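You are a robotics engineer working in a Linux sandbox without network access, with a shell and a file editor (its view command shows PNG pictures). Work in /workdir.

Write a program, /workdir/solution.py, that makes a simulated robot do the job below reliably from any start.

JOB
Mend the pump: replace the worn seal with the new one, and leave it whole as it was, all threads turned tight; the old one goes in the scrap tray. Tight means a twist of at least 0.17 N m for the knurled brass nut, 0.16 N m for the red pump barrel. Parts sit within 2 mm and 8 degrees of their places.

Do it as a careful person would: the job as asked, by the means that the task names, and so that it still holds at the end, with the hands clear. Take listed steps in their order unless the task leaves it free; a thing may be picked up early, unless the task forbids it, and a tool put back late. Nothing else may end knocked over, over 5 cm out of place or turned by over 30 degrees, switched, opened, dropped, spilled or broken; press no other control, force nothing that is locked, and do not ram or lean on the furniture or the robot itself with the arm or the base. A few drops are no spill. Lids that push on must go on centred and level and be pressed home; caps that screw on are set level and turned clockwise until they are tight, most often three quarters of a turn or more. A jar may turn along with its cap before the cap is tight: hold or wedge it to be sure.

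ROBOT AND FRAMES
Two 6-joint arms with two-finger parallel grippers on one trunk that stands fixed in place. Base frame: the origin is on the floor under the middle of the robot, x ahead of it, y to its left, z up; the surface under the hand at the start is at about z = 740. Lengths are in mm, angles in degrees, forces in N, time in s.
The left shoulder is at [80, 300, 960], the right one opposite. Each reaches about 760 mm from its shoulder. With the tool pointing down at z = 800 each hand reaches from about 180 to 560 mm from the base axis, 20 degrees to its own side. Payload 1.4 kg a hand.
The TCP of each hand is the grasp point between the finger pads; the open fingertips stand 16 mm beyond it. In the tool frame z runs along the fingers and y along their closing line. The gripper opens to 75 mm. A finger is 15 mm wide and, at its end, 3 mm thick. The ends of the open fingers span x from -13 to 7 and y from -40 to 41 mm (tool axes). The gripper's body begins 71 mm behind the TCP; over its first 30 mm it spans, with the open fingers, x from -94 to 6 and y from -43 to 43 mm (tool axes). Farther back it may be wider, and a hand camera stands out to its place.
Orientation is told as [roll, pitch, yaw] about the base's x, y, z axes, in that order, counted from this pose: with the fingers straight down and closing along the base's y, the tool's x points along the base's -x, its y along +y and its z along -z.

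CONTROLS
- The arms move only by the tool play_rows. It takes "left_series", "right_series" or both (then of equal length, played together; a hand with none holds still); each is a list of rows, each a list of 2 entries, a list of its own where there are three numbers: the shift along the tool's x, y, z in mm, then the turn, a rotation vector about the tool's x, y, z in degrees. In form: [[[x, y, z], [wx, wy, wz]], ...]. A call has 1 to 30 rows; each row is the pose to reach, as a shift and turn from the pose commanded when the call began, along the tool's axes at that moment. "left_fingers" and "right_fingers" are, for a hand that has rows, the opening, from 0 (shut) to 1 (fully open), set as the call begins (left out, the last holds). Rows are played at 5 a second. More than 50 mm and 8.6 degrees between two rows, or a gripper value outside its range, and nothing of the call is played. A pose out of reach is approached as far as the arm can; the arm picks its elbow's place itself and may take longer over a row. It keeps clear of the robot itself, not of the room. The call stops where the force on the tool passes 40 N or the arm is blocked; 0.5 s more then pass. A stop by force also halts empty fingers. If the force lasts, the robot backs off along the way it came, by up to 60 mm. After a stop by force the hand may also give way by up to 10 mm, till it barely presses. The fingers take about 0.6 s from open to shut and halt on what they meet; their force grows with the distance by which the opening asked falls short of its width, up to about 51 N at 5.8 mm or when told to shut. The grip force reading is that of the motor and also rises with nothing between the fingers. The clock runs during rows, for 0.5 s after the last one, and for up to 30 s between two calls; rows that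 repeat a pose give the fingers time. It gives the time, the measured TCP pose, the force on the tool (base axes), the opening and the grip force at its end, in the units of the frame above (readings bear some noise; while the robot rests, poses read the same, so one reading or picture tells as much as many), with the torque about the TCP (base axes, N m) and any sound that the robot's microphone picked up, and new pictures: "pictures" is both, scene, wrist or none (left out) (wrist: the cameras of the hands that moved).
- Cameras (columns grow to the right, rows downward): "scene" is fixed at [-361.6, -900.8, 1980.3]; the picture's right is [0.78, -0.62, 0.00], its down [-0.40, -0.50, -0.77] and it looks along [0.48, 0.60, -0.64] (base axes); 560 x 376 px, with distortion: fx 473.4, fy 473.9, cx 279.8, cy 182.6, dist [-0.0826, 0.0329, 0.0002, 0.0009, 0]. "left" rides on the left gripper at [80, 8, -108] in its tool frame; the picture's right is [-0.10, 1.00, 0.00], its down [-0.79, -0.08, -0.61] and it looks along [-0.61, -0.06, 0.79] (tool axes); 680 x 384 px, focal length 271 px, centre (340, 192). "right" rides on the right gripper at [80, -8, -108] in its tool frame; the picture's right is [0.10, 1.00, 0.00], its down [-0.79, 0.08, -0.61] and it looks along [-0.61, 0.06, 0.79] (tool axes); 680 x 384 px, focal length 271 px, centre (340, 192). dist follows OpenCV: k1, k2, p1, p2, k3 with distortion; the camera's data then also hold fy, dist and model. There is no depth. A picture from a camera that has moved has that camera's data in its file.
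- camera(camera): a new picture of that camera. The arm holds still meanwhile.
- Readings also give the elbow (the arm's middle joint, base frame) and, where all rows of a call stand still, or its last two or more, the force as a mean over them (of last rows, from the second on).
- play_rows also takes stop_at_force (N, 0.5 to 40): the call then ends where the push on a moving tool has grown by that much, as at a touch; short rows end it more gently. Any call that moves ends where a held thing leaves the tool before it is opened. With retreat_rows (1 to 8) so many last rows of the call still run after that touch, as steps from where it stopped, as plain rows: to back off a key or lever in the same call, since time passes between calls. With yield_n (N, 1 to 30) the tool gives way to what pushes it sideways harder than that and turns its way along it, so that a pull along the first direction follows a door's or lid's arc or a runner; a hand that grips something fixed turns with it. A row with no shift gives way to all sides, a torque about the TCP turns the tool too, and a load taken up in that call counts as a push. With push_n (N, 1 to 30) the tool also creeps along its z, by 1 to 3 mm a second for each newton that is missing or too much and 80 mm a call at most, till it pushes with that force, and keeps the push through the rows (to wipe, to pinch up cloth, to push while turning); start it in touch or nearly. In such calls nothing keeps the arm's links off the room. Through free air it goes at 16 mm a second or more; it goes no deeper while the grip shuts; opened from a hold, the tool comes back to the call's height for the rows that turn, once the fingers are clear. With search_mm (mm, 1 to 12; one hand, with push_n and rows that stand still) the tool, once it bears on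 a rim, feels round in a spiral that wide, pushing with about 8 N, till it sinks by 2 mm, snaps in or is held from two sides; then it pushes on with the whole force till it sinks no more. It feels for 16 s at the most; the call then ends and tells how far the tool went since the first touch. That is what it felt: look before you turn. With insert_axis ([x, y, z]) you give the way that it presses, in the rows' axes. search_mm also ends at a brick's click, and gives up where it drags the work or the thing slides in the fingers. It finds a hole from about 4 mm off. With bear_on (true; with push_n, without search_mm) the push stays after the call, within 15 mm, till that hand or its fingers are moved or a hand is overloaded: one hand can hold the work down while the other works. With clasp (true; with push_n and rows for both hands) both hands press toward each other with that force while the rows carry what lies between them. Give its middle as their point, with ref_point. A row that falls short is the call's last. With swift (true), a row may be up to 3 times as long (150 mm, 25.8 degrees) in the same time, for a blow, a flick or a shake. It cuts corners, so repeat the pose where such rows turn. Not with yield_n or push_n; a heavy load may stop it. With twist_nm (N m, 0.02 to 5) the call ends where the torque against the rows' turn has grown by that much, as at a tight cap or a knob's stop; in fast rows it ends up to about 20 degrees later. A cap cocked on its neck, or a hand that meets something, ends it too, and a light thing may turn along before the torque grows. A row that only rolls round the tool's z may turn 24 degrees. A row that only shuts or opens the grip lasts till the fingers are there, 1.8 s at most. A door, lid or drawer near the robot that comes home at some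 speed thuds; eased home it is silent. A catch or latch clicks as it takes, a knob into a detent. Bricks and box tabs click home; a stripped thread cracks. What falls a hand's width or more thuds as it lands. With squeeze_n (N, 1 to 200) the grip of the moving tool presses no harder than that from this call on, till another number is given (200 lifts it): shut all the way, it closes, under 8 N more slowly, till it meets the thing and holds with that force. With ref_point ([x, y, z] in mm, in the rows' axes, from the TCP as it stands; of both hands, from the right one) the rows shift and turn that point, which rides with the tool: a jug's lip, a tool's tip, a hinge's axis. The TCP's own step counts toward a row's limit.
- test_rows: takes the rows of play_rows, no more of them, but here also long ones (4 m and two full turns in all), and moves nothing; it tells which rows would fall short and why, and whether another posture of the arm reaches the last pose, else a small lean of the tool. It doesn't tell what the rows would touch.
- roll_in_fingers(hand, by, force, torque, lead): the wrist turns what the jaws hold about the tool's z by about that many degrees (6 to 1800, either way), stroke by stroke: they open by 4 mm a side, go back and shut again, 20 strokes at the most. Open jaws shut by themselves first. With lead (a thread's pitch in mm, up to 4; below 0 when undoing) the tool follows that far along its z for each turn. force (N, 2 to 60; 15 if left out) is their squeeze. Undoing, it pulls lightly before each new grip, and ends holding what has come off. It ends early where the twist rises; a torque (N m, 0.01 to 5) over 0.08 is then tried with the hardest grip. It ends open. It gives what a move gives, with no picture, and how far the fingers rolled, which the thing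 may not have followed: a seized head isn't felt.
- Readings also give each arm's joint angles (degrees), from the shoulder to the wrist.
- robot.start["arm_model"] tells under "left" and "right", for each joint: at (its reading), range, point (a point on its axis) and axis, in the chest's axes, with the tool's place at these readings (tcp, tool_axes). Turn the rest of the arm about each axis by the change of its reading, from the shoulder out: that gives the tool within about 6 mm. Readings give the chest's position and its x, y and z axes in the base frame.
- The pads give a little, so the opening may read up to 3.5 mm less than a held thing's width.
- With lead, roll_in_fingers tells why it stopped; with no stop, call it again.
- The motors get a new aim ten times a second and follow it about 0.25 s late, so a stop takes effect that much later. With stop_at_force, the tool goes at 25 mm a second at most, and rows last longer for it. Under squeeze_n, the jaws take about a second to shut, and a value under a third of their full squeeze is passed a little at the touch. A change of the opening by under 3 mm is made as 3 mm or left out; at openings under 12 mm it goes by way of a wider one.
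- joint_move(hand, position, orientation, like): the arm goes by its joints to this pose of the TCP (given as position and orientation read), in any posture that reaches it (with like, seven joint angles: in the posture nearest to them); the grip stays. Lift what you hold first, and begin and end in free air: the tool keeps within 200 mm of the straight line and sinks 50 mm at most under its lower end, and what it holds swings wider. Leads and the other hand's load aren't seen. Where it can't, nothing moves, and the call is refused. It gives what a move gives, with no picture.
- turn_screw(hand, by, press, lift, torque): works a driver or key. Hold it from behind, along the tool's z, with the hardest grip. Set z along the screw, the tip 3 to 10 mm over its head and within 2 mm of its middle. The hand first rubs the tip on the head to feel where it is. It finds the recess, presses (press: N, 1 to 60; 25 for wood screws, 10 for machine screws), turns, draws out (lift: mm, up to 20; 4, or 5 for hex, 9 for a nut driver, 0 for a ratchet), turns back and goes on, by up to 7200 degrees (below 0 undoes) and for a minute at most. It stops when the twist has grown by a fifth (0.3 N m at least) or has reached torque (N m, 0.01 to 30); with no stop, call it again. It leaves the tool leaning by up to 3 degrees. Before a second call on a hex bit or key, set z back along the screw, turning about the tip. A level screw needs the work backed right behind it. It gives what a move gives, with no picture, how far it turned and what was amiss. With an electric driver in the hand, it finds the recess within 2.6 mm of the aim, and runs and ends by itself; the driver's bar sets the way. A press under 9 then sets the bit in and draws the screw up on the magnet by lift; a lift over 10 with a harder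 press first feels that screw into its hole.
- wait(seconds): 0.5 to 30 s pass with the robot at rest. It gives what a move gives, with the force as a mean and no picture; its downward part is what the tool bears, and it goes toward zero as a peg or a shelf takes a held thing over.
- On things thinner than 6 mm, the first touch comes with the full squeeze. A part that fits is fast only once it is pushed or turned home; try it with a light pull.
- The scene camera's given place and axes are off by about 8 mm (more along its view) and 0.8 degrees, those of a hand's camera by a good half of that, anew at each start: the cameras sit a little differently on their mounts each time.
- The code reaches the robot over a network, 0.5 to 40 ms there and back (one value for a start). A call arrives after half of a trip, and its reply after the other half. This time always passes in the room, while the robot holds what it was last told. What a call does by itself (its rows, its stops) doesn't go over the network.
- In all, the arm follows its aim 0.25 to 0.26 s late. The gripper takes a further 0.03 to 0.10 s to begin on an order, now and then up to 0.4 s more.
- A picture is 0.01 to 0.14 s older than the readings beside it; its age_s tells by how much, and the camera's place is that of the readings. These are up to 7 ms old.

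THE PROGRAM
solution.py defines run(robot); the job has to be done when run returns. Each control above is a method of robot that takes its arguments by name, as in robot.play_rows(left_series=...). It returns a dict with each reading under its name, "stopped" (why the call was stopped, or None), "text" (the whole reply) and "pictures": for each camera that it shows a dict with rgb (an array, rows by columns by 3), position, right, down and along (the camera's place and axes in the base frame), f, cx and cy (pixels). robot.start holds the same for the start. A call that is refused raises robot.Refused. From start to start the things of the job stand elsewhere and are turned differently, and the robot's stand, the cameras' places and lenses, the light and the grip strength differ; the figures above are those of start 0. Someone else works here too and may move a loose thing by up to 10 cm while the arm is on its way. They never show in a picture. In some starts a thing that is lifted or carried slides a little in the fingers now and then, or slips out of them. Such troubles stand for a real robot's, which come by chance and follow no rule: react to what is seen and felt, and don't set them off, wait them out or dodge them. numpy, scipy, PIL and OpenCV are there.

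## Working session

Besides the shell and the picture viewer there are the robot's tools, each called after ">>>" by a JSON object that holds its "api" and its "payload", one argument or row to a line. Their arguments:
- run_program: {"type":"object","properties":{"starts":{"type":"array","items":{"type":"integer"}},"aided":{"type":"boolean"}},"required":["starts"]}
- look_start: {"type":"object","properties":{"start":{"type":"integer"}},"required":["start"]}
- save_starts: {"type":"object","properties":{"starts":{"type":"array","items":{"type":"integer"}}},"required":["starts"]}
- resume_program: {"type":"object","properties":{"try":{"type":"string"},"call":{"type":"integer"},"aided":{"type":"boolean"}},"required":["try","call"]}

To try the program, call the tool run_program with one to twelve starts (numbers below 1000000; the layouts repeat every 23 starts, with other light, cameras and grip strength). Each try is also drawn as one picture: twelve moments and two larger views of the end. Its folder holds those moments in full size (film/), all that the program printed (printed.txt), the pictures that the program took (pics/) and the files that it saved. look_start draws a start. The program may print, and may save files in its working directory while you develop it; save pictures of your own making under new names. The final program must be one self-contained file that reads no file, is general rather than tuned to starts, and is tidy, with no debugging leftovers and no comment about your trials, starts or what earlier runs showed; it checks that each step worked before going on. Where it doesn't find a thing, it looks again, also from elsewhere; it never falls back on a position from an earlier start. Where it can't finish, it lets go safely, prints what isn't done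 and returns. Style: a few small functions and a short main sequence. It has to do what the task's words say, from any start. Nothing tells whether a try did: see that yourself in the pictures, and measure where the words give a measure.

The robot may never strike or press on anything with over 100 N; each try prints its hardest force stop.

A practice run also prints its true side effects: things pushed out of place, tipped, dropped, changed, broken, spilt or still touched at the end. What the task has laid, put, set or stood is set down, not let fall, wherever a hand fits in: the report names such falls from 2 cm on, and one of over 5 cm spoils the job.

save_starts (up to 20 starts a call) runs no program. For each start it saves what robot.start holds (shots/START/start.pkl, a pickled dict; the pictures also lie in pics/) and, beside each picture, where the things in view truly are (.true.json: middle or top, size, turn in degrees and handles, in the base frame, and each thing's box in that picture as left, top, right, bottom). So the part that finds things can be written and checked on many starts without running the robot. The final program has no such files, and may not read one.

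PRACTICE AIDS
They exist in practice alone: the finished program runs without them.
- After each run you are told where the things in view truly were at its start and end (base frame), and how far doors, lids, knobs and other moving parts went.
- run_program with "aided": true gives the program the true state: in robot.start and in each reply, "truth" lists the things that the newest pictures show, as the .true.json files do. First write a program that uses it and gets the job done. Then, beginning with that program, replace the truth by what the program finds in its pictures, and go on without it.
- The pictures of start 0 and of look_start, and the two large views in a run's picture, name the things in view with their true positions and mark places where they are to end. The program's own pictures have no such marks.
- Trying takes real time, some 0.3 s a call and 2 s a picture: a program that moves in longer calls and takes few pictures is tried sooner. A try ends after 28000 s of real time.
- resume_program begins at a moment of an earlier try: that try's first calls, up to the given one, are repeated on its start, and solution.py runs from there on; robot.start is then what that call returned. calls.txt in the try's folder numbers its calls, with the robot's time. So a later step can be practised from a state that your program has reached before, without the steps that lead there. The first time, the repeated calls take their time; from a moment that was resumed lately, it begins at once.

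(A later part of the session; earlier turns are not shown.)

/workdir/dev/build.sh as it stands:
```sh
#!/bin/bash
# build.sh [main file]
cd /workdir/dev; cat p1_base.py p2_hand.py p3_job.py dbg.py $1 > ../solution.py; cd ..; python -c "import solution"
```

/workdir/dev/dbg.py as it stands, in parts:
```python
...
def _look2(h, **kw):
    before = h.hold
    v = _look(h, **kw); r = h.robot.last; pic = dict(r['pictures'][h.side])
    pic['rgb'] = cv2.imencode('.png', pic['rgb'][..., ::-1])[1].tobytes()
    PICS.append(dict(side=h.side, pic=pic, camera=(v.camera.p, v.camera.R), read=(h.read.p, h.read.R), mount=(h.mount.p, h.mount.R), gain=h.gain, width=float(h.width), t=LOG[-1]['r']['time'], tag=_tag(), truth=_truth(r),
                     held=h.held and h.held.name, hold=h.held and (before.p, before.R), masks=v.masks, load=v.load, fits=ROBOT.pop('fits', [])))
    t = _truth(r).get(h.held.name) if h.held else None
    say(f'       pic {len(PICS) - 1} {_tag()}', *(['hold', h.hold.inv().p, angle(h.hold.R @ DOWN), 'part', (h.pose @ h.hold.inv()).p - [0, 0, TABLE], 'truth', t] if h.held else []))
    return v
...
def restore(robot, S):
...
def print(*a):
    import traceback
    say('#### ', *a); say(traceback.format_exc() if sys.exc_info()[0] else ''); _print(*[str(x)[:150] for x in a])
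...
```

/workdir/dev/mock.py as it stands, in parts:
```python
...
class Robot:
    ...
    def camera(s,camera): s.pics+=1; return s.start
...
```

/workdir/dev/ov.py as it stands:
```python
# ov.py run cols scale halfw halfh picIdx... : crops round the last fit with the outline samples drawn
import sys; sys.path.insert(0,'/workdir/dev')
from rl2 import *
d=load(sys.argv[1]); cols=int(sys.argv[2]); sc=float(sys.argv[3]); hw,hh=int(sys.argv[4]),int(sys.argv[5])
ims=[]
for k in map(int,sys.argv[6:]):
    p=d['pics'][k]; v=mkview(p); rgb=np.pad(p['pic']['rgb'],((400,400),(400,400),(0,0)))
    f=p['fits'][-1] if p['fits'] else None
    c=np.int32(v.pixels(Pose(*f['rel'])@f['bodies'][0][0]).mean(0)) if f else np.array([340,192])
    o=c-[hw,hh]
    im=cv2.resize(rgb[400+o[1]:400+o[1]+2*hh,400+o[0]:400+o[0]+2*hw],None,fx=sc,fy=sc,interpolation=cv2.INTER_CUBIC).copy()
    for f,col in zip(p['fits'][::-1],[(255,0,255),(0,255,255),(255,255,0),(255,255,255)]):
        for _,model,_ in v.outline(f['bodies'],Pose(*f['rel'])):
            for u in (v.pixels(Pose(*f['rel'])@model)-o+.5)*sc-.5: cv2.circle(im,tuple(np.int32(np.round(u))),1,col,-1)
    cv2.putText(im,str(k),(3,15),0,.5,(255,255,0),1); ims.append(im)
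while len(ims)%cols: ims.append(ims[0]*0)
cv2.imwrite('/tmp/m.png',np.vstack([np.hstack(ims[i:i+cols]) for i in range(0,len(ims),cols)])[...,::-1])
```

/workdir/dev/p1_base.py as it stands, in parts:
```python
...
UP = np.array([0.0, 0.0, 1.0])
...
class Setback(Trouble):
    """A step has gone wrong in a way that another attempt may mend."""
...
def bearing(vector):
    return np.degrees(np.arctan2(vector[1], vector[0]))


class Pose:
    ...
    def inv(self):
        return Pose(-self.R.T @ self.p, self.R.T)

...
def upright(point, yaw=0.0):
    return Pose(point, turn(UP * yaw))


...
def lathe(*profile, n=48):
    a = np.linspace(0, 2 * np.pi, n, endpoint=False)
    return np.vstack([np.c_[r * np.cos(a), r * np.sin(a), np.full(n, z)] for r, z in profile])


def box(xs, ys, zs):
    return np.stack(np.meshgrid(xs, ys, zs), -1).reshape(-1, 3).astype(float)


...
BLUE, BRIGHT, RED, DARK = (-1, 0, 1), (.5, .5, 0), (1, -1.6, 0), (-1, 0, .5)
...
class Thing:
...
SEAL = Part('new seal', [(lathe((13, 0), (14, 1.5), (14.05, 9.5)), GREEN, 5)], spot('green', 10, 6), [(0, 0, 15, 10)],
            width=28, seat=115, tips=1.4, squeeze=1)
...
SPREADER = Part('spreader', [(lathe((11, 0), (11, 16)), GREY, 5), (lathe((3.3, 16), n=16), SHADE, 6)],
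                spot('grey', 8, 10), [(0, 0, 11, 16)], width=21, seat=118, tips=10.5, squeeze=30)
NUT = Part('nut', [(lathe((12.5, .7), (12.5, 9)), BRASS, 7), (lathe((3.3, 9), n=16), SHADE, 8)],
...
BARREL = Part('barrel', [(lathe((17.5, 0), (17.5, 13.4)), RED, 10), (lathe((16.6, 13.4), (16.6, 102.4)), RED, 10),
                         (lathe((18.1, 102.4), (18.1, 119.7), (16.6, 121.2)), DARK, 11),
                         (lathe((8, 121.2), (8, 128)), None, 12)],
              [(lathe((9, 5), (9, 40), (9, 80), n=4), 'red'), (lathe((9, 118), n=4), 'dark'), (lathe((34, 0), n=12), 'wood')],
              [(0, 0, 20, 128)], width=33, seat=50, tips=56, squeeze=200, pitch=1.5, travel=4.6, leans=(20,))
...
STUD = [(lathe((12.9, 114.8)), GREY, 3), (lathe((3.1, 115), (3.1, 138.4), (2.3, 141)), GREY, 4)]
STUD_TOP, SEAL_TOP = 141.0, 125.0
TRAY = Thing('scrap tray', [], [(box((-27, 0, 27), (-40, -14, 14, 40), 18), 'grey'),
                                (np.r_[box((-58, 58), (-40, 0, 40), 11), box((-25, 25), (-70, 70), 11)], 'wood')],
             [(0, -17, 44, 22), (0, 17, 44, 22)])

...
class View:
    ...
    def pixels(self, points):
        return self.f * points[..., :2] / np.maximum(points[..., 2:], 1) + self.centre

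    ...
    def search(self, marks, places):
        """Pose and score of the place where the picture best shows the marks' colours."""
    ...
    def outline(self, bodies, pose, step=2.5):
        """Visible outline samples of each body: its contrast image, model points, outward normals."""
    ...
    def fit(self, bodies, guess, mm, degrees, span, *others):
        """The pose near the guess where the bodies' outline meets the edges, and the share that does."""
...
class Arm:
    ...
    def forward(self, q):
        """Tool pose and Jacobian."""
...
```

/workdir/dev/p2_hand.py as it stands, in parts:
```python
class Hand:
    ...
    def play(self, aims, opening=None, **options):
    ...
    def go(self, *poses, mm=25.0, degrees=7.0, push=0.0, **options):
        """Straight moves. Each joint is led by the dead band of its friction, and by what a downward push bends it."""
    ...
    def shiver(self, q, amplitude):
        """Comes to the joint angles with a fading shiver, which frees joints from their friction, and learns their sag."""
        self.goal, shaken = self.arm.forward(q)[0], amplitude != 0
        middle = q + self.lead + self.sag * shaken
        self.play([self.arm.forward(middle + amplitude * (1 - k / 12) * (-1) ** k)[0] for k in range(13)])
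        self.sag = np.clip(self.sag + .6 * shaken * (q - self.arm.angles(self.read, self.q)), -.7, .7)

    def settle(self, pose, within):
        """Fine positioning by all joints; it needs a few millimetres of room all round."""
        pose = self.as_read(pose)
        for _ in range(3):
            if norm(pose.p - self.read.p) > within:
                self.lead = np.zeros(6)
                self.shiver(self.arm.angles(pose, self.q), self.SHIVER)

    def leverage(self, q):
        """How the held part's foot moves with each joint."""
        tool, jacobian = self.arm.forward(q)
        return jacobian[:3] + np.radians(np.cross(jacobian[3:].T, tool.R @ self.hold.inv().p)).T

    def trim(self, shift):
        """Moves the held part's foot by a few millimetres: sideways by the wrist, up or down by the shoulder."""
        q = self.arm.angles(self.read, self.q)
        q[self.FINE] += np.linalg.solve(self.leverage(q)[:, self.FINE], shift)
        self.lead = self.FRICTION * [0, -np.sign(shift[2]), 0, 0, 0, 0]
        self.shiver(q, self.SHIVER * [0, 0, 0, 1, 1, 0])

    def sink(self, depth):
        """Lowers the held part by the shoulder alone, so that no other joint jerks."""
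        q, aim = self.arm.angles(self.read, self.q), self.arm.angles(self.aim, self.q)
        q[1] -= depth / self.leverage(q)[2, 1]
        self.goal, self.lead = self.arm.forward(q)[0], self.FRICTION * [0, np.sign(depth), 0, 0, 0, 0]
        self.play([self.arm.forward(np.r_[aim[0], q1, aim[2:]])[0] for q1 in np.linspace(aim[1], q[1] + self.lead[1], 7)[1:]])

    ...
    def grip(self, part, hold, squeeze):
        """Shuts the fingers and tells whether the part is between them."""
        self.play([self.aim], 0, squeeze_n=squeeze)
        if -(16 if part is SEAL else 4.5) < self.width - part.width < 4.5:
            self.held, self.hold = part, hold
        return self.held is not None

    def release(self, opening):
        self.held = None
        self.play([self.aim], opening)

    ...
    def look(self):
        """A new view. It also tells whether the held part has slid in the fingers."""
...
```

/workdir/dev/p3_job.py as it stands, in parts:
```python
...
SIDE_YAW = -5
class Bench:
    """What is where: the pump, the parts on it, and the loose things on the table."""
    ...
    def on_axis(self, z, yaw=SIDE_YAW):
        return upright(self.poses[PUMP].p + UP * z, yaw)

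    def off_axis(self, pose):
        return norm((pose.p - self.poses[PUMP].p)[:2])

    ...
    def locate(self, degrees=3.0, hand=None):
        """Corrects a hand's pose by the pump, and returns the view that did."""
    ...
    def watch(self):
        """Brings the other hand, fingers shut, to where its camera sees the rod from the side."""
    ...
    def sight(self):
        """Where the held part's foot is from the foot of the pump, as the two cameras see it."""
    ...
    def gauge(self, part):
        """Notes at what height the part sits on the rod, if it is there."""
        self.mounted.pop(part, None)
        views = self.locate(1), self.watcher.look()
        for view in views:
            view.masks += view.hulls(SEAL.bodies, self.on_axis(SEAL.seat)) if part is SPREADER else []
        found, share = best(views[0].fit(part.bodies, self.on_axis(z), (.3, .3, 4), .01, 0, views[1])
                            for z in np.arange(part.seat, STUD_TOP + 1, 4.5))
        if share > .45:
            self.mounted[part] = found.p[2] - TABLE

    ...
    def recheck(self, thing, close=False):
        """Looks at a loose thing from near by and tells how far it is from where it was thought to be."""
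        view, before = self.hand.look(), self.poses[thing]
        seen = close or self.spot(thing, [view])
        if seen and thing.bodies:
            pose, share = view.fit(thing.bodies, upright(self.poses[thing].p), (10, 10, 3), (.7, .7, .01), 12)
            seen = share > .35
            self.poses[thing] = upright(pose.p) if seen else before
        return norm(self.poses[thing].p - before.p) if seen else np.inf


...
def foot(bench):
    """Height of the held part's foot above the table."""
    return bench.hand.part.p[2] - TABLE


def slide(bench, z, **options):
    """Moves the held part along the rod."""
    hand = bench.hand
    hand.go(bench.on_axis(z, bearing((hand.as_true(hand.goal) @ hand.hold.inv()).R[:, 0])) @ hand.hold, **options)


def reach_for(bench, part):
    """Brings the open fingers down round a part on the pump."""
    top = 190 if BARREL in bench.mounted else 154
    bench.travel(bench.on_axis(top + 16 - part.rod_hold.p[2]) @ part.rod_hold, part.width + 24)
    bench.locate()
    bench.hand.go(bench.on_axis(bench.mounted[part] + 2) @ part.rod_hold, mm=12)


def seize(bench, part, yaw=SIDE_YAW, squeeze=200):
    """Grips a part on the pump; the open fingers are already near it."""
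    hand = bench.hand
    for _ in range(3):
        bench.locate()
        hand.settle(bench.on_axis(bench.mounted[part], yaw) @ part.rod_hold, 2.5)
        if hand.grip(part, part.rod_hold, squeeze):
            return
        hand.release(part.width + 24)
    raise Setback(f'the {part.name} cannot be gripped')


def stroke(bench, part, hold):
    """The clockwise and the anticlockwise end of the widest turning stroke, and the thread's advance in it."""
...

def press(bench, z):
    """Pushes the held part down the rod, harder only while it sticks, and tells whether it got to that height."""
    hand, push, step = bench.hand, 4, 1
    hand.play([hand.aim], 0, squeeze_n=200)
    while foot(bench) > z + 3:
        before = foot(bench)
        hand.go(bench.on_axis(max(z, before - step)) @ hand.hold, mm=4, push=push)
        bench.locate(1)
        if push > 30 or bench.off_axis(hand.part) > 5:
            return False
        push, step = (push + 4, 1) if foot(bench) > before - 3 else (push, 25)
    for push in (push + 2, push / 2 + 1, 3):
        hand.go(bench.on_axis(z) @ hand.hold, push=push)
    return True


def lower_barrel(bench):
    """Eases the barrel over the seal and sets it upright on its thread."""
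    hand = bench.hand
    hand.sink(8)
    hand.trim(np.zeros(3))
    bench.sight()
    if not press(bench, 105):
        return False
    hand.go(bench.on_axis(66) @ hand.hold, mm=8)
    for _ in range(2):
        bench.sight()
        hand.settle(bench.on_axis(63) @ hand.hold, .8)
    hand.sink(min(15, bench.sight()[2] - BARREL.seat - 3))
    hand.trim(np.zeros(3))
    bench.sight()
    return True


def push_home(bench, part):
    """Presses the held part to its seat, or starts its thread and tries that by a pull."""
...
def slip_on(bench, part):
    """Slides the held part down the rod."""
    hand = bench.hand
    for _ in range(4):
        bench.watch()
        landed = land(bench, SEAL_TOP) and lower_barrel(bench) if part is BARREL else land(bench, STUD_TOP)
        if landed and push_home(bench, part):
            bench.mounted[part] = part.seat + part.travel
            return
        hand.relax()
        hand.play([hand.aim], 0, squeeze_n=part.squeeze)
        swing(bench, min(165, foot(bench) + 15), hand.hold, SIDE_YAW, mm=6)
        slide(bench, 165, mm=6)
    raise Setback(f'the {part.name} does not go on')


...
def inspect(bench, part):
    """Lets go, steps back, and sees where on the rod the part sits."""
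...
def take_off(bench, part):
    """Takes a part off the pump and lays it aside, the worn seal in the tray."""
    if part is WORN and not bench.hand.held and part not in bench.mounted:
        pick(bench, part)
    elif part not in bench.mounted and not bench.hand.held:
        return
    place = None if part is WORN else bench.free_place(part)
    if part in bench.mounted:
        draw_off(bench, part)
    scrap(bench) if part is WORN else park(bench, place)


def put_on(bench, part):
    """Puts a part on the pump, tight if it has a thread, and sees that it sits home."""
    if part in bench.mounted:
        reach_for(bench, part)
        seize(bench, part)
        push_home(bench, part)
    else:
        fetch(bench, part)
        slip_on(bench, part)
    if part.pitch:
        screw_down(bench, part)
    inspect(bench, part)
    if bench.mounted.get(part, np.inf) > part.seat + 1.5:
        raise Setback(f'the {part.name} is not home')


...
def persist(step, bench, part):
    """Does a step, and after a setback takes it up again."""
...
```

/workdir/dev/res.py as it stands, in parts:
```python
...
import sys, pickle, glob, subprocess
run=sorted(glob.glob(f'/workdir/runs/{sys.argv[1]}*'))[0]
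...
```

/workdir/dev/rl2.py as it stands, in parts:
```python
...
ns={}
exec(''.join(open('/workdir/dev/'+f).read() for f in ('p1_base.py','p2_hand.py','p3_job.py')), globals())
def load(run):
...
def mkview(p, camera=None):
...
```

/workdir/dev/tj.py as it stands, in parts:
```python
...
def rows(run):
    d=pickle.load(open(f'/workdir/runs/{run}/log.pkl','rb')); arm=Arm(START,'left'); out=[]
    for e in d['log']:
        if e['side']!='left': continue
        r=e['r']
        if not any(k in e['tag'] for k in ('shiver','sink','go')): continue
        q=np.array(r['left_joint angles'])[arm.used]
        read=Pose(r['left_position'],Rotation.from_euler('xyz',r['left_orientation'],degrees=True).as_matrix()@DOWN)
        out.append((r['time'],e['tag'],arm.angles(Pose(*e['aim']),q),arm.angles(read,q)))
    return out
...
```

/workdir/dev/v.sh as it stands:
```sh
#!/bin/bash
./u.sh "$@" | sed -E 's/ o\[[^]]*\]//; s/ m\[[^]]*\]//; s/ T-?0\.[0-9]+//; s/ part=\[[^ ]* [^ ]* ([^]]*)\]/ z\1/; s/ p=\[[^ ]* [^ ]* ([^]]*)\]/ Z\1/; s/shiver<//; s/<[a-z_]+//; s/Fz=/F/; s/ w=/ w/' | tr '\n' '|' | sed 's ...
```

View /tmp/m.png

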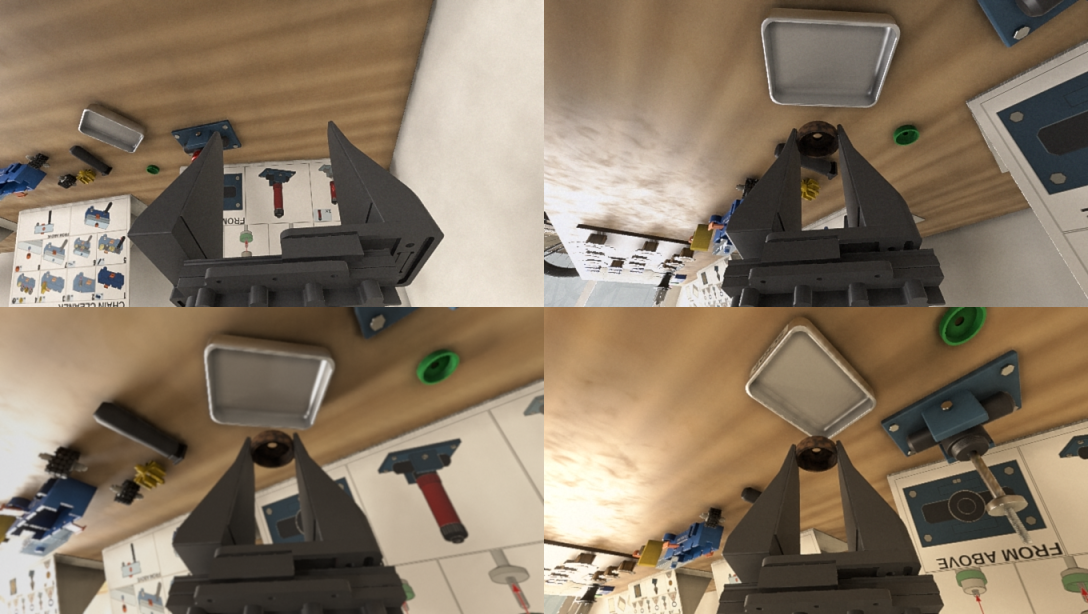

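```bash
cd /workdir/dev; cp p1_base.py old/p1_034.py; cp p2_hand.py old/p2_034.py; cp p3_job.py old/p3_034.py; python - <<'E'
import re
def sub(f,a,b,n=1):
    s=open(f).read(); assert s.count(a)>=1,(f,a); assert n==0 or s.count(a)==n,(f,a,s.count(a)); open(f,'w').write(s.replace(a,b))
f='p1_base.py'
sub(f,"""TRAY = Thing('scrap tray', [], [(box((-27, 0, 27), (-40, -14, 14, 40), 18), 'grey'),
                                (np.r_[box((-58, 58), (-40, 0, 40), 11), box((-25, 25), (-70, 70), 11)], 'wood')],
""","""TRAY = Thing('scrap tray', [(np.vstack([lathe((8, 1), (8, 21), n=12) + c for c in box((-29.5, 29.5), (-42, 42), 0)]), BLUE, 0)],
             [(box((-27, 0, 27), (-40, -14, 14, 40), 18), 'grey'),
              (np.r_[box((-58, 58), (-40, 0, 40), 11), box((-25, 25), (-70, 70), 11)], 'wood')],
""")
sub(f,"STUD_TOP, SEAL_TOP = 141.0, 125.0","STUD_TOP, NUT_TOP, SEAL_TOP = 141.0, 143.0, 125.0")
sub(f,"width=21, seat=118, tips=10.5, squeeze=30)","width=21, seat=118, tips=10.5, squeeze=30, deeper=-1)")
f='p2_hand.py'
sub(f,"""        self.goal, shaken = self.arm.forward(q)[0], amplitude != 0
        middle = q + self.lead + self.sag * shaken
""","""        self.goal, middle = self.arm.forward(q)[0], q + self.lead + self.sag
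""")
sub(f,"self.sag + .6 * shaken * (q","self.sag + .6 * (self.lead == 0) * (q")
f='p3_job.py'
sub(f,"""        if seen and thing.bodies:
            pose, share = view.fit(thing.bodies, upright(self.poses[thing].p), (10, 10, 3), (.7, .7, .01), 12)
            seen = share > .35
            self.poses[thing] = upright(pose.p) if seen else before
""","""        if seen:
            pose, share = view.fit(thing.bodies, self.poses[thing], (10, 10, 3), (.7, .7, 5), 30 if thing is TRAY else 12)
            seen = share > .35
            self.poses[thing] = upright(pose.p, bearing(pose.R[:, 0])) if seen else before
""")
E
python - <<'E'
from rl2 import *
for run,k in (('034_start7',62),('034_start0',52),('034_start22',52),('034_start2/',63)):
    d=pickle.load(open(f'/workdir/runs/{run}/log.pkl','rb')); p=d['pics'][k]; p['pic']['rgb']=cv2.imdecode(np.frombuffer(p['pic']['rgb'],np.uint8),1)[...,::-1].copy()
    v=mkview(p); v.load=p['load']
    g,s=v.search(TRAY.marks,Bench.PLACES[norm(Bench.PLACES[:,:2]-p['truth']['tray'][0][:2],axis=1)<120])
    pose,share=v.fit(TRAY.bodies,g,(10,10,3),(.7,.7,5),30)
    part=Pose(*p['camera'])@Pose(*p['mount']).inv()@Pose(*p['hold']).inv()
    print(run,g.p.round(1),pose.p.round(1),round(bearing(pose.R[:,0])),round(share,2),'rel to seal',(pose.p-part.p)[:2].round(1),'truth',np.subtract(p['truth']['tray'][0],p['truth']['worn seal'][0] if 'worn seal' in p['truth'] else 0)[:2],p['truth']['tray'][1])
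E
```

```text
034_start7 [424. -60. 740.] [412.4 -60.3 737.5] -53 0.54 rel to seal [6.7 7.7] truth [ 1. 14.] -56.0
034_start0 [496.  40. 740.] [499.6  49.2 744.1] -43 0.8 rel to seal [ 0.1 -4. ] truth [ 4. -5.] -42.0
034_start22 [414.3  49.7 740. ] [412.2  47.4 733. ] -85 0.78 rel to seal [ 10.3 -11. ] truth [ 4. -4.] -84.0
034_start2/ [ 444.8 -126.4  740. ] [ 438.1 -118.5  738.7] -93 0.63 rel to seal [-5.   5.9] truth [-8. 10.] 85.0
```

```bash
cd /workdir/dev; cat > /tmp/tr.py <<'E'
import sys; sys.path.insert(0,'/workdir/dev')
from rl2 import *
ims=[]
for run,k in (('034_start7',62),('034_start0',52),('034_start22',52),('034_start2/',63)):
    d=pickle.load(open(f'/workdir/runs/{run}/log.pkl','rb')); p=d['pics'][k]; p['pic']['rgb']=cv2.imdecode(np.frombuffer(p['pic']['rgb'],np.uint8),1)[...,::-1].copy()
    v=mkview(p); v.load=p['load']
    g,s=v.search(TRAY.marks,Bench.PLACES[norm(Bench.PLACES[:,:2]-p['truth']['tray'][0][:2],axis=1)<120])
    pose,share=v.fit(TRAY.bodies,g,(10,10,3),(.7,.7,5),30)
    part=Pose(*p['camera'])@Pose(*p['mount']).inv()@Pose(*p['hold']).inv()
    print(run,g.p.round(1),pose.p.round(1),round(bearing(pose.R[:,0])),round(share,2),'rel to seal',(pose.p-part.p).round(1),'truth',np.subtract(p['truth']['tray'][0],p['truth']['worn seal'][0])-[0,0,6],p['truth']['tray'][1])
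    im=cv2.resize(p['pic']['rgb'][:170,230:480],None,fx=2,fy=2,interpolation=cv2.INTER_CUBIC).copy()
    rel=v.camera.inv()@pose
    for _,model,_ in v.outline(TRAY.bodies,rel):
        for u in (v.pixels(rel@model)-[230,0]+.5)*2-.5: cv2.circle(im,tuple(np.int32(np.round(u))),1,(255,0,255),-1)
    ims.append(im)
cv2.imwrite('/tmp/m.png',np.vstack([np.hstack(ims[:2]),np.hstack(ims[2:])])[...,::-1])
E
python /tmp/tr.py
```

```text
034_start7 [424. -60. 740.] [412.4 -60.3 737.5] -53 0.54 rel to seal [  6.7   7.7 -85.5] truth [  1.  14. -82.] -56.0
034_start0 [496.  40. 740.] [499.6  49.2 744.1] -43 0.8 rel to seal [  0.1  -4.  -79.9] truth [  4.  -5. -84.] -42.0
034_start22 [414.3  49.7 740. ] [412.2  47.4 733. ] -85 0.78 rel to seal [ 10.3 -11.  -92.7] truth [  4.  -4. -86.] -84.0
034_start2/ [ 444.8 -126.4  740. ] [ 438.1 -118.5  738.7] -93 0.63 rel to seal [ -5.    5.9 -89.8] truth [ -8.  10. -87.] 85.0
```

View /tmp/m.png

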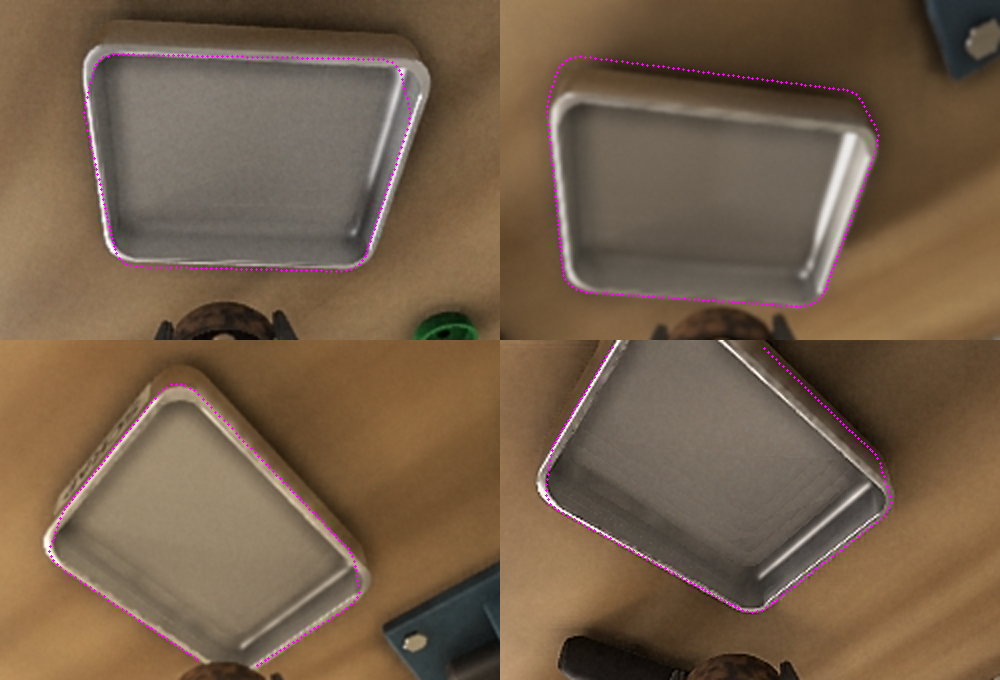

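```bash
cd /workdir/dev; python - <<'E'
def sub(f,a,b,n=1):
    s=open(f).read(); assert s.count(a)>=1,(f,a); assert n==0 or s.count(a)==n,(f,a,s.count(a)); open(f,'w').write(s.replace(a,b))
sub('p1_base.py',"lathe((8, 1), (8, 21), n=12)","lathe((8, 21.5), n=12)")
E
python /tmp/tr.py
```

```text
034_start7 [424. -60. 740.] [407.  -55.4 740.6] -56 0.88 rel to seal [  1.2  12.7 -82.4] truth [  1.  14. -82.] -56.0
034_start0 [496.  40. 740.] [500.9  47.7 742.3] -44 0.59 rel to seal [  1.5  -5.4 -81.7] truth [  4.  -5. -84.] -42.0
034_start22 [414.3  49.7 740. ] [406.4  52.6 739.4] -85 0.86 rel to seal [  4.5  -5.8 -86.3] truth [  4.  -4. -86.] -84.0
034_start2/ [ 444.8 -126.4  740. ] [ 434.6 -116.5  741.2] -93 0.78 rel to seal [ -8.5   7.8 -87.3] truth [ -8.  10. -87.] 85.0
```

```bash
cd /workdir/dev; grep -B8 "GAUGE new" ../runs/034_start22/trace.txt | grep -E "pic|fit gauge|GAUGE" | sed -E 's/ +/ /g' | cut -c1-120 | head -20; grep -E "pic [0-9]+ (locate<gauge|gauge)" ../runs/034_start22/trace.txt | head -4
```

```text
 pic 91 gauge<inspect<recover
 fit gauge 0.59 d [0.12 0.01 0.5 ] [-0. -0. 0.]
 fit gauge 0.59 d [ 0.12 0. -3.99] [-0. -0. 0.]
 fit gauge 0.59 d [ 0.12 0.01 -8.48] [-0. -0. 0.]
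 fit gauge 0.59 d [ 0.11 0. -12.96] [-0. -0. 0.]
 fit gauge 0.11 d [-0. -0.04 7.38] [0. 0. 0.]
 fit gauge 0.11 d [-0.18 -0.08 3.09] [ 0. -0. 0.]
 GAUGE new seal 115.5 truth ([527.0, 155.0, 860.0], -79.0, 2)
 pic 97 gauge<inspect<put_on
 fit gauge 0.44 d [-0.32 0.14 1.51] [-0. -0. 0.]
 fit gauge 0.44 d [-0.33 0.15 -2.98] [-0. -0. 0.]
 fit gauge 0.43 d [-0.34 0.14 -7.47] [-0. -0. 0.]
 fit gauge 0.46 d [ -0.39 0.17 -11.89] [-0. -0. 0.]
 fit gauge 0.61 d [ -0.11 0.08 -15.14] [ 0. -0. -0.]
 fit gauge 0.03 d [-0.05 -0.04 -0.06] [ 0. -0. -0.]
 GAUGE new seal 117.86 truth ([527.0, 155.0, 860.0], -79.0, 2)
 pic 101 gauge<inspect<recover
 fit gauge 0.76 d [-0.35 0.19 2.24] [-0. -0. -0.]
 fit gauge 0.76 d [-0.35 0.2 -2.26] [-0. -0. -0.]
 fit gauge 0.76 d [-0.36 0.19 -6.76] [-0. -0. -0.]
       pic 90 locate<gauge<inspect
       pic 91 gauge<inspect<recover
       pic 96 locate<gauge<inspect
       pic 97 gauge<inspect<put_on
```

```bash
cd /workdir/dev; python ov.py 034_start22 3 5 36 30 90 96 100 91 97 101
```

```text
(no output)
```

View /tmp/m.png

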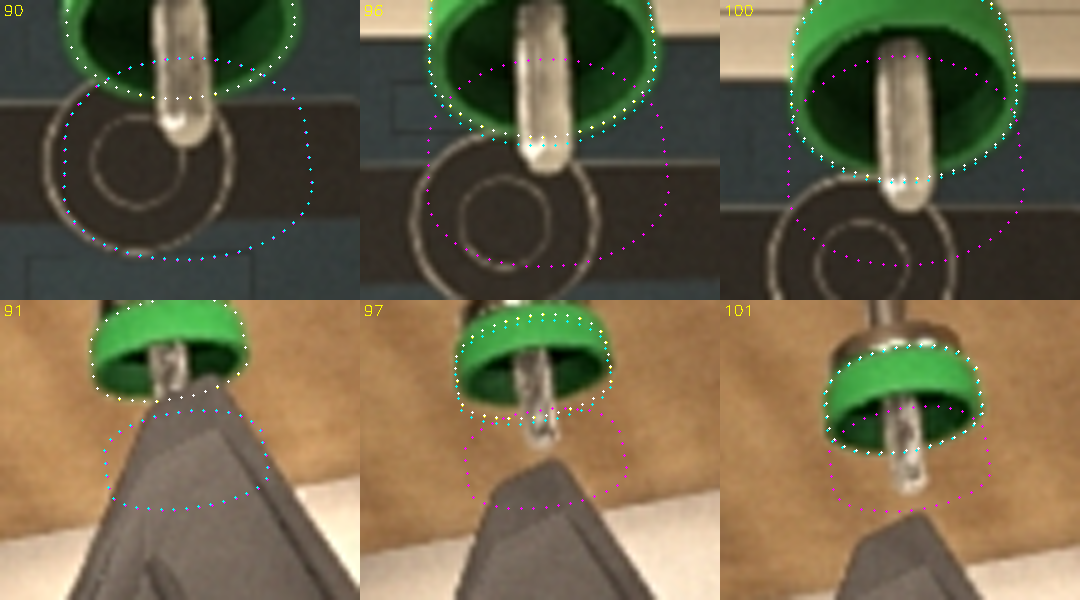

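```bash
cd /workdir/dev; python - <<'E'
import re
def sub(f,a,b,n=1):
    s=open(f).read(); assert s.count(a)>=1,(f,a); assert n==0 or s.count(a)==n,(f,a,s.count(a)); open(f,'w').write(s.replace(a,b))
def fn(f,name,new):
    s=open(f).read(); m=re.search(r'^def %s\(.*?(?=^\n\n(def |# ---|class ))'%name,s,re.S|re.M); assert m,name
    open(f,'w').write(s[:m.start()]+new.lstrip('\n')+s[m.end():])
f='p3_job.py'
sub(f,"""        self.mounted.pop(part, None)
        views = self.locate(1), self.watcher.look()
""","""        views = self.locate(1), self.watcher.look()
        del self.mounted[part]
""")
fn(f,'seize','''
def seize(bench, part, yaw=SIDE_YAW, squeeze=200):
    """Grips a part on the pump; the open fingers are already near it."""
    hand, z = bench.hand, bench.mounted[part]
    for within in (2.5, 1, 1, 1):
        bench.locate()
        hand.settle(bench.on_axis(z, yaw) @ part.rod_hold, within)
        if hand.grip(part, part.rod_hold, squeeze):
            return
        z += 1.5 * np.sign(hand.width - part.width)
        hand.release(part.width + 24)
    raise Setback(f'the {part.name} cannot be gripped')
''')
fn(f,'land','''
def centre(bench, top):
    """Trims the held part till it hovers over what reaches up to that height, and tells how high it is over it."""
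    hand = bench.hand
    for attempt in range(8):
        offset, arc = bench.sight() - UP * top, hand.leverage(hand.q)[:, 1]
        towards = lambda z: arc * z / arc[2] - offset
        if offset[2] < 6 and norm(towards(offset[2])) < (3 if offset[2] < -2.5 else .45 + .1 * attempt):
            return offset[2]
        if norm(offset[:2]) > 12:
            break
        hand.trim(towards(offset[2]) * [1, 1, 0] if 1 < offset[2] < 6 else towards(4))
    return 0


def land(bench, part):
    """Starts the held part on the rod, and tells whether it sits centred there."""
    hand = bench.hand
    bench.sight()
    hand.settle(bench.on_axis(STUD_TOP + 14) @ hand.hold, 2.5)
    if part is BARREL:
        centre(bench, NUT_TOP)
    hand.sink(max(1, centre(bench, SEAL_TOP) + 8 if part is BARREL else centre(bench, STUD_TOP) + 2))
    hand.trim(np.zeros(3))
    offset = bench.sight()
    if part is SEAL and norm(offset[:2]) < 1.5 and offset[2] < STUD_TOP + 2:
        hand.play([hand.aim] * 3, part.width + 1.5)
        bench.sight()
        hand.play([hand.aim], 0, squeeze_n=200)
        return hand.width > 26
    return part is not SEAL and norm(offset[:2]) < (3 if part is BARREL else 1.7)
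''')
fn(f,'press','''
def press(bench, z):
    """Moves the held part down to that height. Where it sticks, the seal is pushed harder and the rest is shivered on."""
    hand, push, step, tries = bench.hand, 4, 1, 7 if bench.hand.held is SEAL else 3
    while foot(bench) > z + (7 if hand.held is SEAL else 2.5) and tries and bench.off_axis(hand.part) < 6:
        before = foot(bench)
        hand.go(bench.on_axis(max(z, before - step)) @ hand.hold, mm=4, push=push)
        bench.locate(1)
        step = 25 if foot(bench) < before - 3 else 1
        if step == 1 and hand.held is SEAL:
            push, tries = push + 4, tries - 1
        elif step == 1:
            hand.trim(bench.sight() * [-1, -1, 0] - 2 * UP)
            tries -= 1
    home = tries > 0 and bench.off_axis(hand.part) < 6
    for push in (max(20, push + 4), 12, 3) if home and hand.held is SEAL else (push, push / 2):
        hand.go(bench.on_axis(z if home else foot(bench)) @ hand.hold, push=push)
    bench.locate(1)
    return home
''')
fn(f,'lower_barrel','''
def lower_barrel(bench):
    """Eases the barrel over the seal, down to just above its thread."""
    if not press(bench, 105):
        return False
    slide(bench, 68, mm=8)
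    bench.sight()
    return True
''')
sub(f,"""        landed = land(bench, SEAL_TOP) and lower_barrel(bench) if part is BARREL else land(bench, STUD_TOP)
        if landed and push_home(bench, part):
""","""        if land(bench, part) and (part is not BARREL or lower_barrel(bench)) and push_home(bench, part):
""")
sub(f,"""        reach_for(bench, part)
        seize(bench, part)
        push_home(bench, part)
""","""        reach_for(bench, part)
        seize(bench, part)
        bench.watch()
        push_home(bench, part)
""")
sub(f,"part.seat + 1.5:","part.seat + (1.5 if part.pitch else 4):")
E
python mock.py 0 7 22 2>&1 | tail -5; python res.py 034_start7 list
```

```text
0 {'The pump is mended.'} t 838 calls 397 pics 167 unreached set() {} 3
7 {'The pump is mended.'} t 834 calls 396 pics 165 unreached set() {} 3
22 {'The pump is mended.'} t 843 calls 396 pics 165 unreached set() {} 3
0 take_off barrel 14.4 call 16 (16, 14.4, 'camera')
1 take_off nut 143.9 call 84 (84, 143.9, 'camera')
2 take_off spreader 353.5 call 191 (191, 353.5, 'camera')
3 recover spreader 377.3 call 211 (211, 377.3, 'play_rows')
4 take_off spreader 390.3 call 223 (223, 390.3, 'play_rows')
5 take_off worn seal 420.5 call 246 (246, 420.5, 'camera')
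6 put_on new seal 447.0 call 266 (266, 447.0, 'camera')
7 slip_on new seal 513.3 call 313 (313, 513.3, 'camera')
8 recover new seal 546.7 call 337 (337, 546.7, 'play_rows')
9 put_on new seal 562.8 call 349 (349, 562.8, 'play_rows')
10 put_on spreader 595.1 call 389 (389, 595.1, 'play_rows')
11 slip_on spreader 611.4 call 403 (403, 611.4, 'camera')
12 put_on nut 739.5 call 540 (540, 739.5, 'play_rows')
13 slip_on nut 757.4 call 555 (555, 757.4, 'camera')
14 screw_down nut 791.4 call 584 (584, 791.4, 'play_rows')
15 put_on barrel 998.7 call 673 (673, 998.7, 'play_rows')
16 slip_on barrel 1023.1 call 689 (689, 1023.1, 'camera')
17 lower_barrel  1101.3 call 755 (755, 1101.5, 'camera')
18 lower_barrel  1192.1 call 836 (836, 1192.3, 'camera')
19 screw_down barrel 1240.0 call 873 (873, 1240.0, 'play_rows')
```

```bash
cd /workdir/dev; python - <<'E'
def sub(f,a,b,n=1):
    s=open(f).read(); assert s.count(a)>=1,(f,a); assert n==0 or s.count(a)==n,(f,a,s.count(a)); open(f,'w').write(s.replace(a,b))
f='p3_job.py'
sub(f,"""        bench.sight()
        hand.play([hand.aim], 0, squeeze_n=200)
        return hand.width > 26
""","""        bench.sight()
        hand.play([hand.aim], 0, squeeze_n=part.squeeze)
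        return hand.width > 26.5
""")
sub(f,"""is SEAL else 3
    while foot""","""is SEAL else 3
    hand.play([hand.aim], 0, squeeze_n=200)
    while foot""")
E
cat > e25.py <<'E'
def main(robot):
    bench = restore(robot, S)
    slip_on(bench, SEAL); inspect(bench, SEAL)
    for part in (SPREADER,): persist(put_on, bench, part)
E
python res.py 034_start7 7 e25.py
```

```text
034_start7 slip_on new seal 513.3 call 313 (313, 513.3, 'camera')
```

>>> {"api": "resume_program", "payload": {
  "try": "034_start7",
  "call": 313,
  "aided": true
}}

```text
start 7: the program ran to its end; ended at 601 s after 97 calls; force stops 0; side effects: none; picture: runs/035_start7/film.png
truly, at the start (base frame, mm): new seal middle [539.0, -72.0, 745.0], turned -16.0 degrees; red pump barrel middle [477.0, 105.0, 854.0], turned -90.0 degrees; scrap top [402.0, -56.0, 744.0], turned -56.0 degrees; brush wheel middle [437.0, -290.0, 756.0], turned -75.0 degrees; brush wheel middle [517.0, -300.0, 756.0], turned -84.0 degrees; front orange clip middle [432.0, -433.0, 776.0], turned to 80.0 degrees (shut 0.0, open 80.0); paddle wheel middle [512.0, -235.0, 756.0], turned -100.0 degrees; black handle middle [470.0, -180.0, 751.0], turned -86.0 degrees; blue cleaner tub middle [461.0, -425.0, 764.0], turned -90.0 degrees; back orange clip middle [512.0, -433.0, 776.0], turned to 80.0 degrees (shut 0.0, open 80.0); yellow sponge middle [437.0, -550.0, 767.0], turned -76.0 degrees; scrap tray middle [402.0, -56.0, 751.0], turned -56.0 degrees; leaflet middle [677.0, 188.0, 873.0], turned -99.0 degrees; leaflet middle [726.0, -425.0, 873.0], turned -90.0 degrees; clear cleaner lid middle [517.0, -615.0, 758.0], turned -87.0 degrees
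truly, at the end (base frame, mm): new seal middle [477.0, 105.0, 860.0], turned 41.0 degrees; white spreader middle [477.0, 105.0, 866.0], turned -76.0 degrees; knurled brass nut middle [303.0, 107.0, 744.0], turned -86.0 degrees; red pump barrel middle [395.0, 371.0, 804.0], turned -4.0 degrees; worn seal middle [419.0, -62.0, 749.0], turned -128.0 degrees; scrap top [402.0, -56.0, 744.0], turned -56.0 degrees; leaflet middle [677.0, 188.0, 873.0], turned -99.0 degrees; front orange clip middle [432.0, -433.0, 776.0], turned to 80.0 degrees (shut 0.0, open 80.0); scrap tray middle [402.0, -56.0, 751.0], turned -56.0 degrees; brush wheel middle [437.0, -290.0, 756.0], turned -75.0 degrees; blue cleaner tub middle [461.0, -425.0, 764.0], turned -90.0 degrees; back orange clip middle [512.0, -433.0, 776.0], turned to 80.0 degrees (shut 0.0, open 80.0); yellow sponge middle [437.0, -550.0, 767.0], turned -76.0 degrees; brush wheel middle [517.0, -300.0, 756.0], turned -84.0 degrees; paddle wheel middle [512.0, -235.0, 756.0], turned -100.0 degrees; black handle middle [470.0, -180.0, 751.0], turned -86.0 degrees
truly, parts that move: front orange clip turns from 0 (shut) to 80 (open) degrees: 80 at the start, 80 to 80 on the way, 80 at the end; back orange clip turns from 0 (shut) to 80 (open) degrees: 80 at the start, 80 to 80 on the way, 80 at the end
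real 74 cpu 5 pics 46 last slip_on spreader
```

```bash
cd /workdir/dev; ./v.sh 035_start7 513 700; python tj.py 035_start7 513 600 | grep shiver
```

```text
 513.3 restore Z916.3 F-2.8 w25.3| 513.3 r restore Z956.9 F0.6 w0.0|==== SNAP slip_on new seal 513.3| 516.9 r go Z951.5 F-4.2 w0.0
 SIGHT [3.02 0.56 154.59] tilt [-0.29 0.26] T 480, 106, 898.0 t1| 520.4 settle F1.3 w25.3 z153.3
 SIGHT [-1.26 -1.32 152.95] tilt [0.25 0.1] T 476, 104, 896.0 t1| 523.6 trim F0.4 w25.3 z146.
 SIGHT [0.64 -0.59 146.34] tilt [0.81 0.23] T 478, 104, 890.0 t2| 525.5 sink F-1.4 w25.3 z141.| 528.6 trim F-1.1 w25.3 z141.5
 SIGHT [-0.2 -0.2 141.64] tilt [1.08 0.97] T 477, 105, 885.0 t2| 530.1 land F-0.3 w29.3 z141.6
 SIGHT [-0.28 -0.1 141.79] tilt [1.08 0.98] T 477, 105, 885.0 t2| 531.2 land F0.4 w26.6 z141.8| 532.5 press F3.3 w26.2 z141.9| 533.2 go F7.3 w26.8 z141.1| 534.0 go F5.4 w26.8 z142.9| 534.8 go F9.1 w26.8 z143.| 535.6 go F12.8 w26.8 z129.6| 537.7 go F20.2 w26.8 z119.5| 538.5 go F21.5 w26.8 z119.6| 539.2 go F16.8 w26.8 z120.3| 539.9 go F6.4 w26.8 z121.2| 541.1 relax F2.5 w26.8 z121.2| 542.1 release Z881.2 F1.5 w51.7| 542.8 go Z881.2 F0.7 w51.7| 543.7 go Z913.1 F-1.9 w51.7| 545.4 go Z916.1 F1.2 w51.7| 546.1 r go Z952.7 F0.7 w0.0| GAUGE new seal 117.08 T 477, 105, 860.0 t0| 550.2 r go Z954.6 F1.4 w0.0|==== SNAP put_on spreader 550.2| 550.9 go Z915.4 F-0.1 w51.7| 554.2 go Z834.3 F2.7 w40.7| 555.6 go Z786.1 F3.0 w40.7| 558.9 settle Z768. F-0.6 w40.7| 560.2 pick Z768. F0.2 w20.3| 561.1 grip Z768. F0.2 w20.1| 562.5 go F-4.1 w20.1 z46.2| 564.1 go F-3.4 w20.1 z158.9| 566.6 go F0.6 w20.1 z163.1|==== SNAP slip_on spreader 566.6| 570.2 r go Z949.9 F0.8 w0.0
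 SIGHT [2.29 -2.4 163.43] tilt [0.05 0.26] T 476, 103, 912.0 t1| 573.6 settle F0.5 w20.1 z153.1
 SIGHT [-1.01 1.49 155.6] tilt [-0.07 -0.03] T 476, 107, 902.0 t1| 576.9 trim F2.2 w20.1 z147.3
 SIGHT [0.51 -0.28 147.33] tilt [-0.16 0.35] T 478, 105, 894.0 t1| 580.2 trim F-0.7 w20.1 z145.9
 SIGHT [0.51 0.01 145.79] tilt [-0.05 0.43] T 478, 105, 892.0 t1| 582.1 sink F0.7 w20.1 z142.| 585.5 trim F-2.8 w19.9 z143.4
 SIGHT [0.16 0.03 143.14] tilt [0.07 0.86] T 477, 105, 890.0 t1| 586.9 press F-0.7 w19.8 z143.3| 587.6 go F1.2 w19.6 z131.2| 589.4 go F5.5 w19.6 z116.7| 590.3 go F6.8 w19.6 z117.5| 591.0 go F2.0 w19.6 z117.4| 591.9 relax F2.2 w19.6 z118.1| 592.8 release Z885. F1.4 w44.5| 593.5 go Z883.9 F-1.5 w44.5| 594.5 go Z914.9 F-0.1 w44.5| 596.2 go Z916.3 F1.0 w44.5| 597.0 r go Z942.8 F1.8 w0.0| GAUGE spreader 118.36 T 477, 105, 866.0 t0| 601.0 r go Z956. F1.2 w0.0|
523.6 shiver<trim< asked [-0.01  1.54 -0.4  -0.33  0.46  0.1 ] went [ 0.09  1.12 -0.34 -0.27  0.57  0.03] left [-0.1   0.42 -0.06 -0.06 -0.11  0.07]
528.6 shiver<trim< asked [-0.07 -0.12 -0.19  0.05 -0.09  0.08] went [-0.03 -0.   -0.11  0.11 -0.   -0.03] left [-0.04 -0.11 -0.08 -0.06 -0.08  0.11]
558.9 shiver<settl asked [-0.2   2.35  0.89 -3.72 -0.07  0.32] went [-0.07  2.37  1.19 -3.76  0.02  0.13] left [-0.13 -0.02 -0.3   0.05 -0.09  0.19]
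573.6 shiver<settl asked [-0.21 -1.46  4.07 -3.14  0.01  0.23] went [-0.19 -1.22  4.44 -3.56 -0.08  0.08] left [-0.02 -0.24 -0.37  0.42  0.08  0.15]
576.9 shiver<trim< asked [-0.05  1.84 -0.32 -0.55 -0.26  0.15] went [ 0.06  1.16 -0.1  -0.71 -0.22 -0.02] left [-0.11  0.68 -0.22  0.16 -0.03  0.17]
580.2 shiver<trim< asked [-0.09  0.74 -0.26  0.09 -0.    0.16] went [ 0.03  0.2  -0.03 -0.01  0.17  0.04] left [-0.11  0.54 -0.23  0.1  -0.17  0.12]
585.5 shiver<trim< asked [-0.1  -0.17 -0.24  0.14 -0.11  0.14] went [-0.03 -0.07 -0.19  0.13 -0.07 -0.04] left [-0.08 -0.09 -0.05  0.01 -0.04  0.17]
```

```bash
cd /workdir/dev; sed -i 's/return hand.width > 26.5/return hand.width > 25.8/' p3_job.py; sed -i "s/cv2.imencode('.png', pic\['rgb'\]\[..., ::-1\])/cv2.imencode('.jpg', pic['rgb'][..., ::-1], [cv2.IMWRITE_JPEG_QUALITY, 97, cv2.IMWRITE_JPEG_SAMPLING_FACTOR, cv2.IMWRITE_JPEG_SAMPLING_FACTOR_444])/" dbg.py; grep -c JPEG dbg.py; python -c "
import cv2; print(cv2.IMWRITE_JPEG_SAMPLING_FACTOR_444)"; ./build.sh; du -sh ../runs; df -h /workdir | tail -1
```

```text
1
1118481
1.6G	../runs
/dev/vda        252G  3.0G   79G   4% /
```

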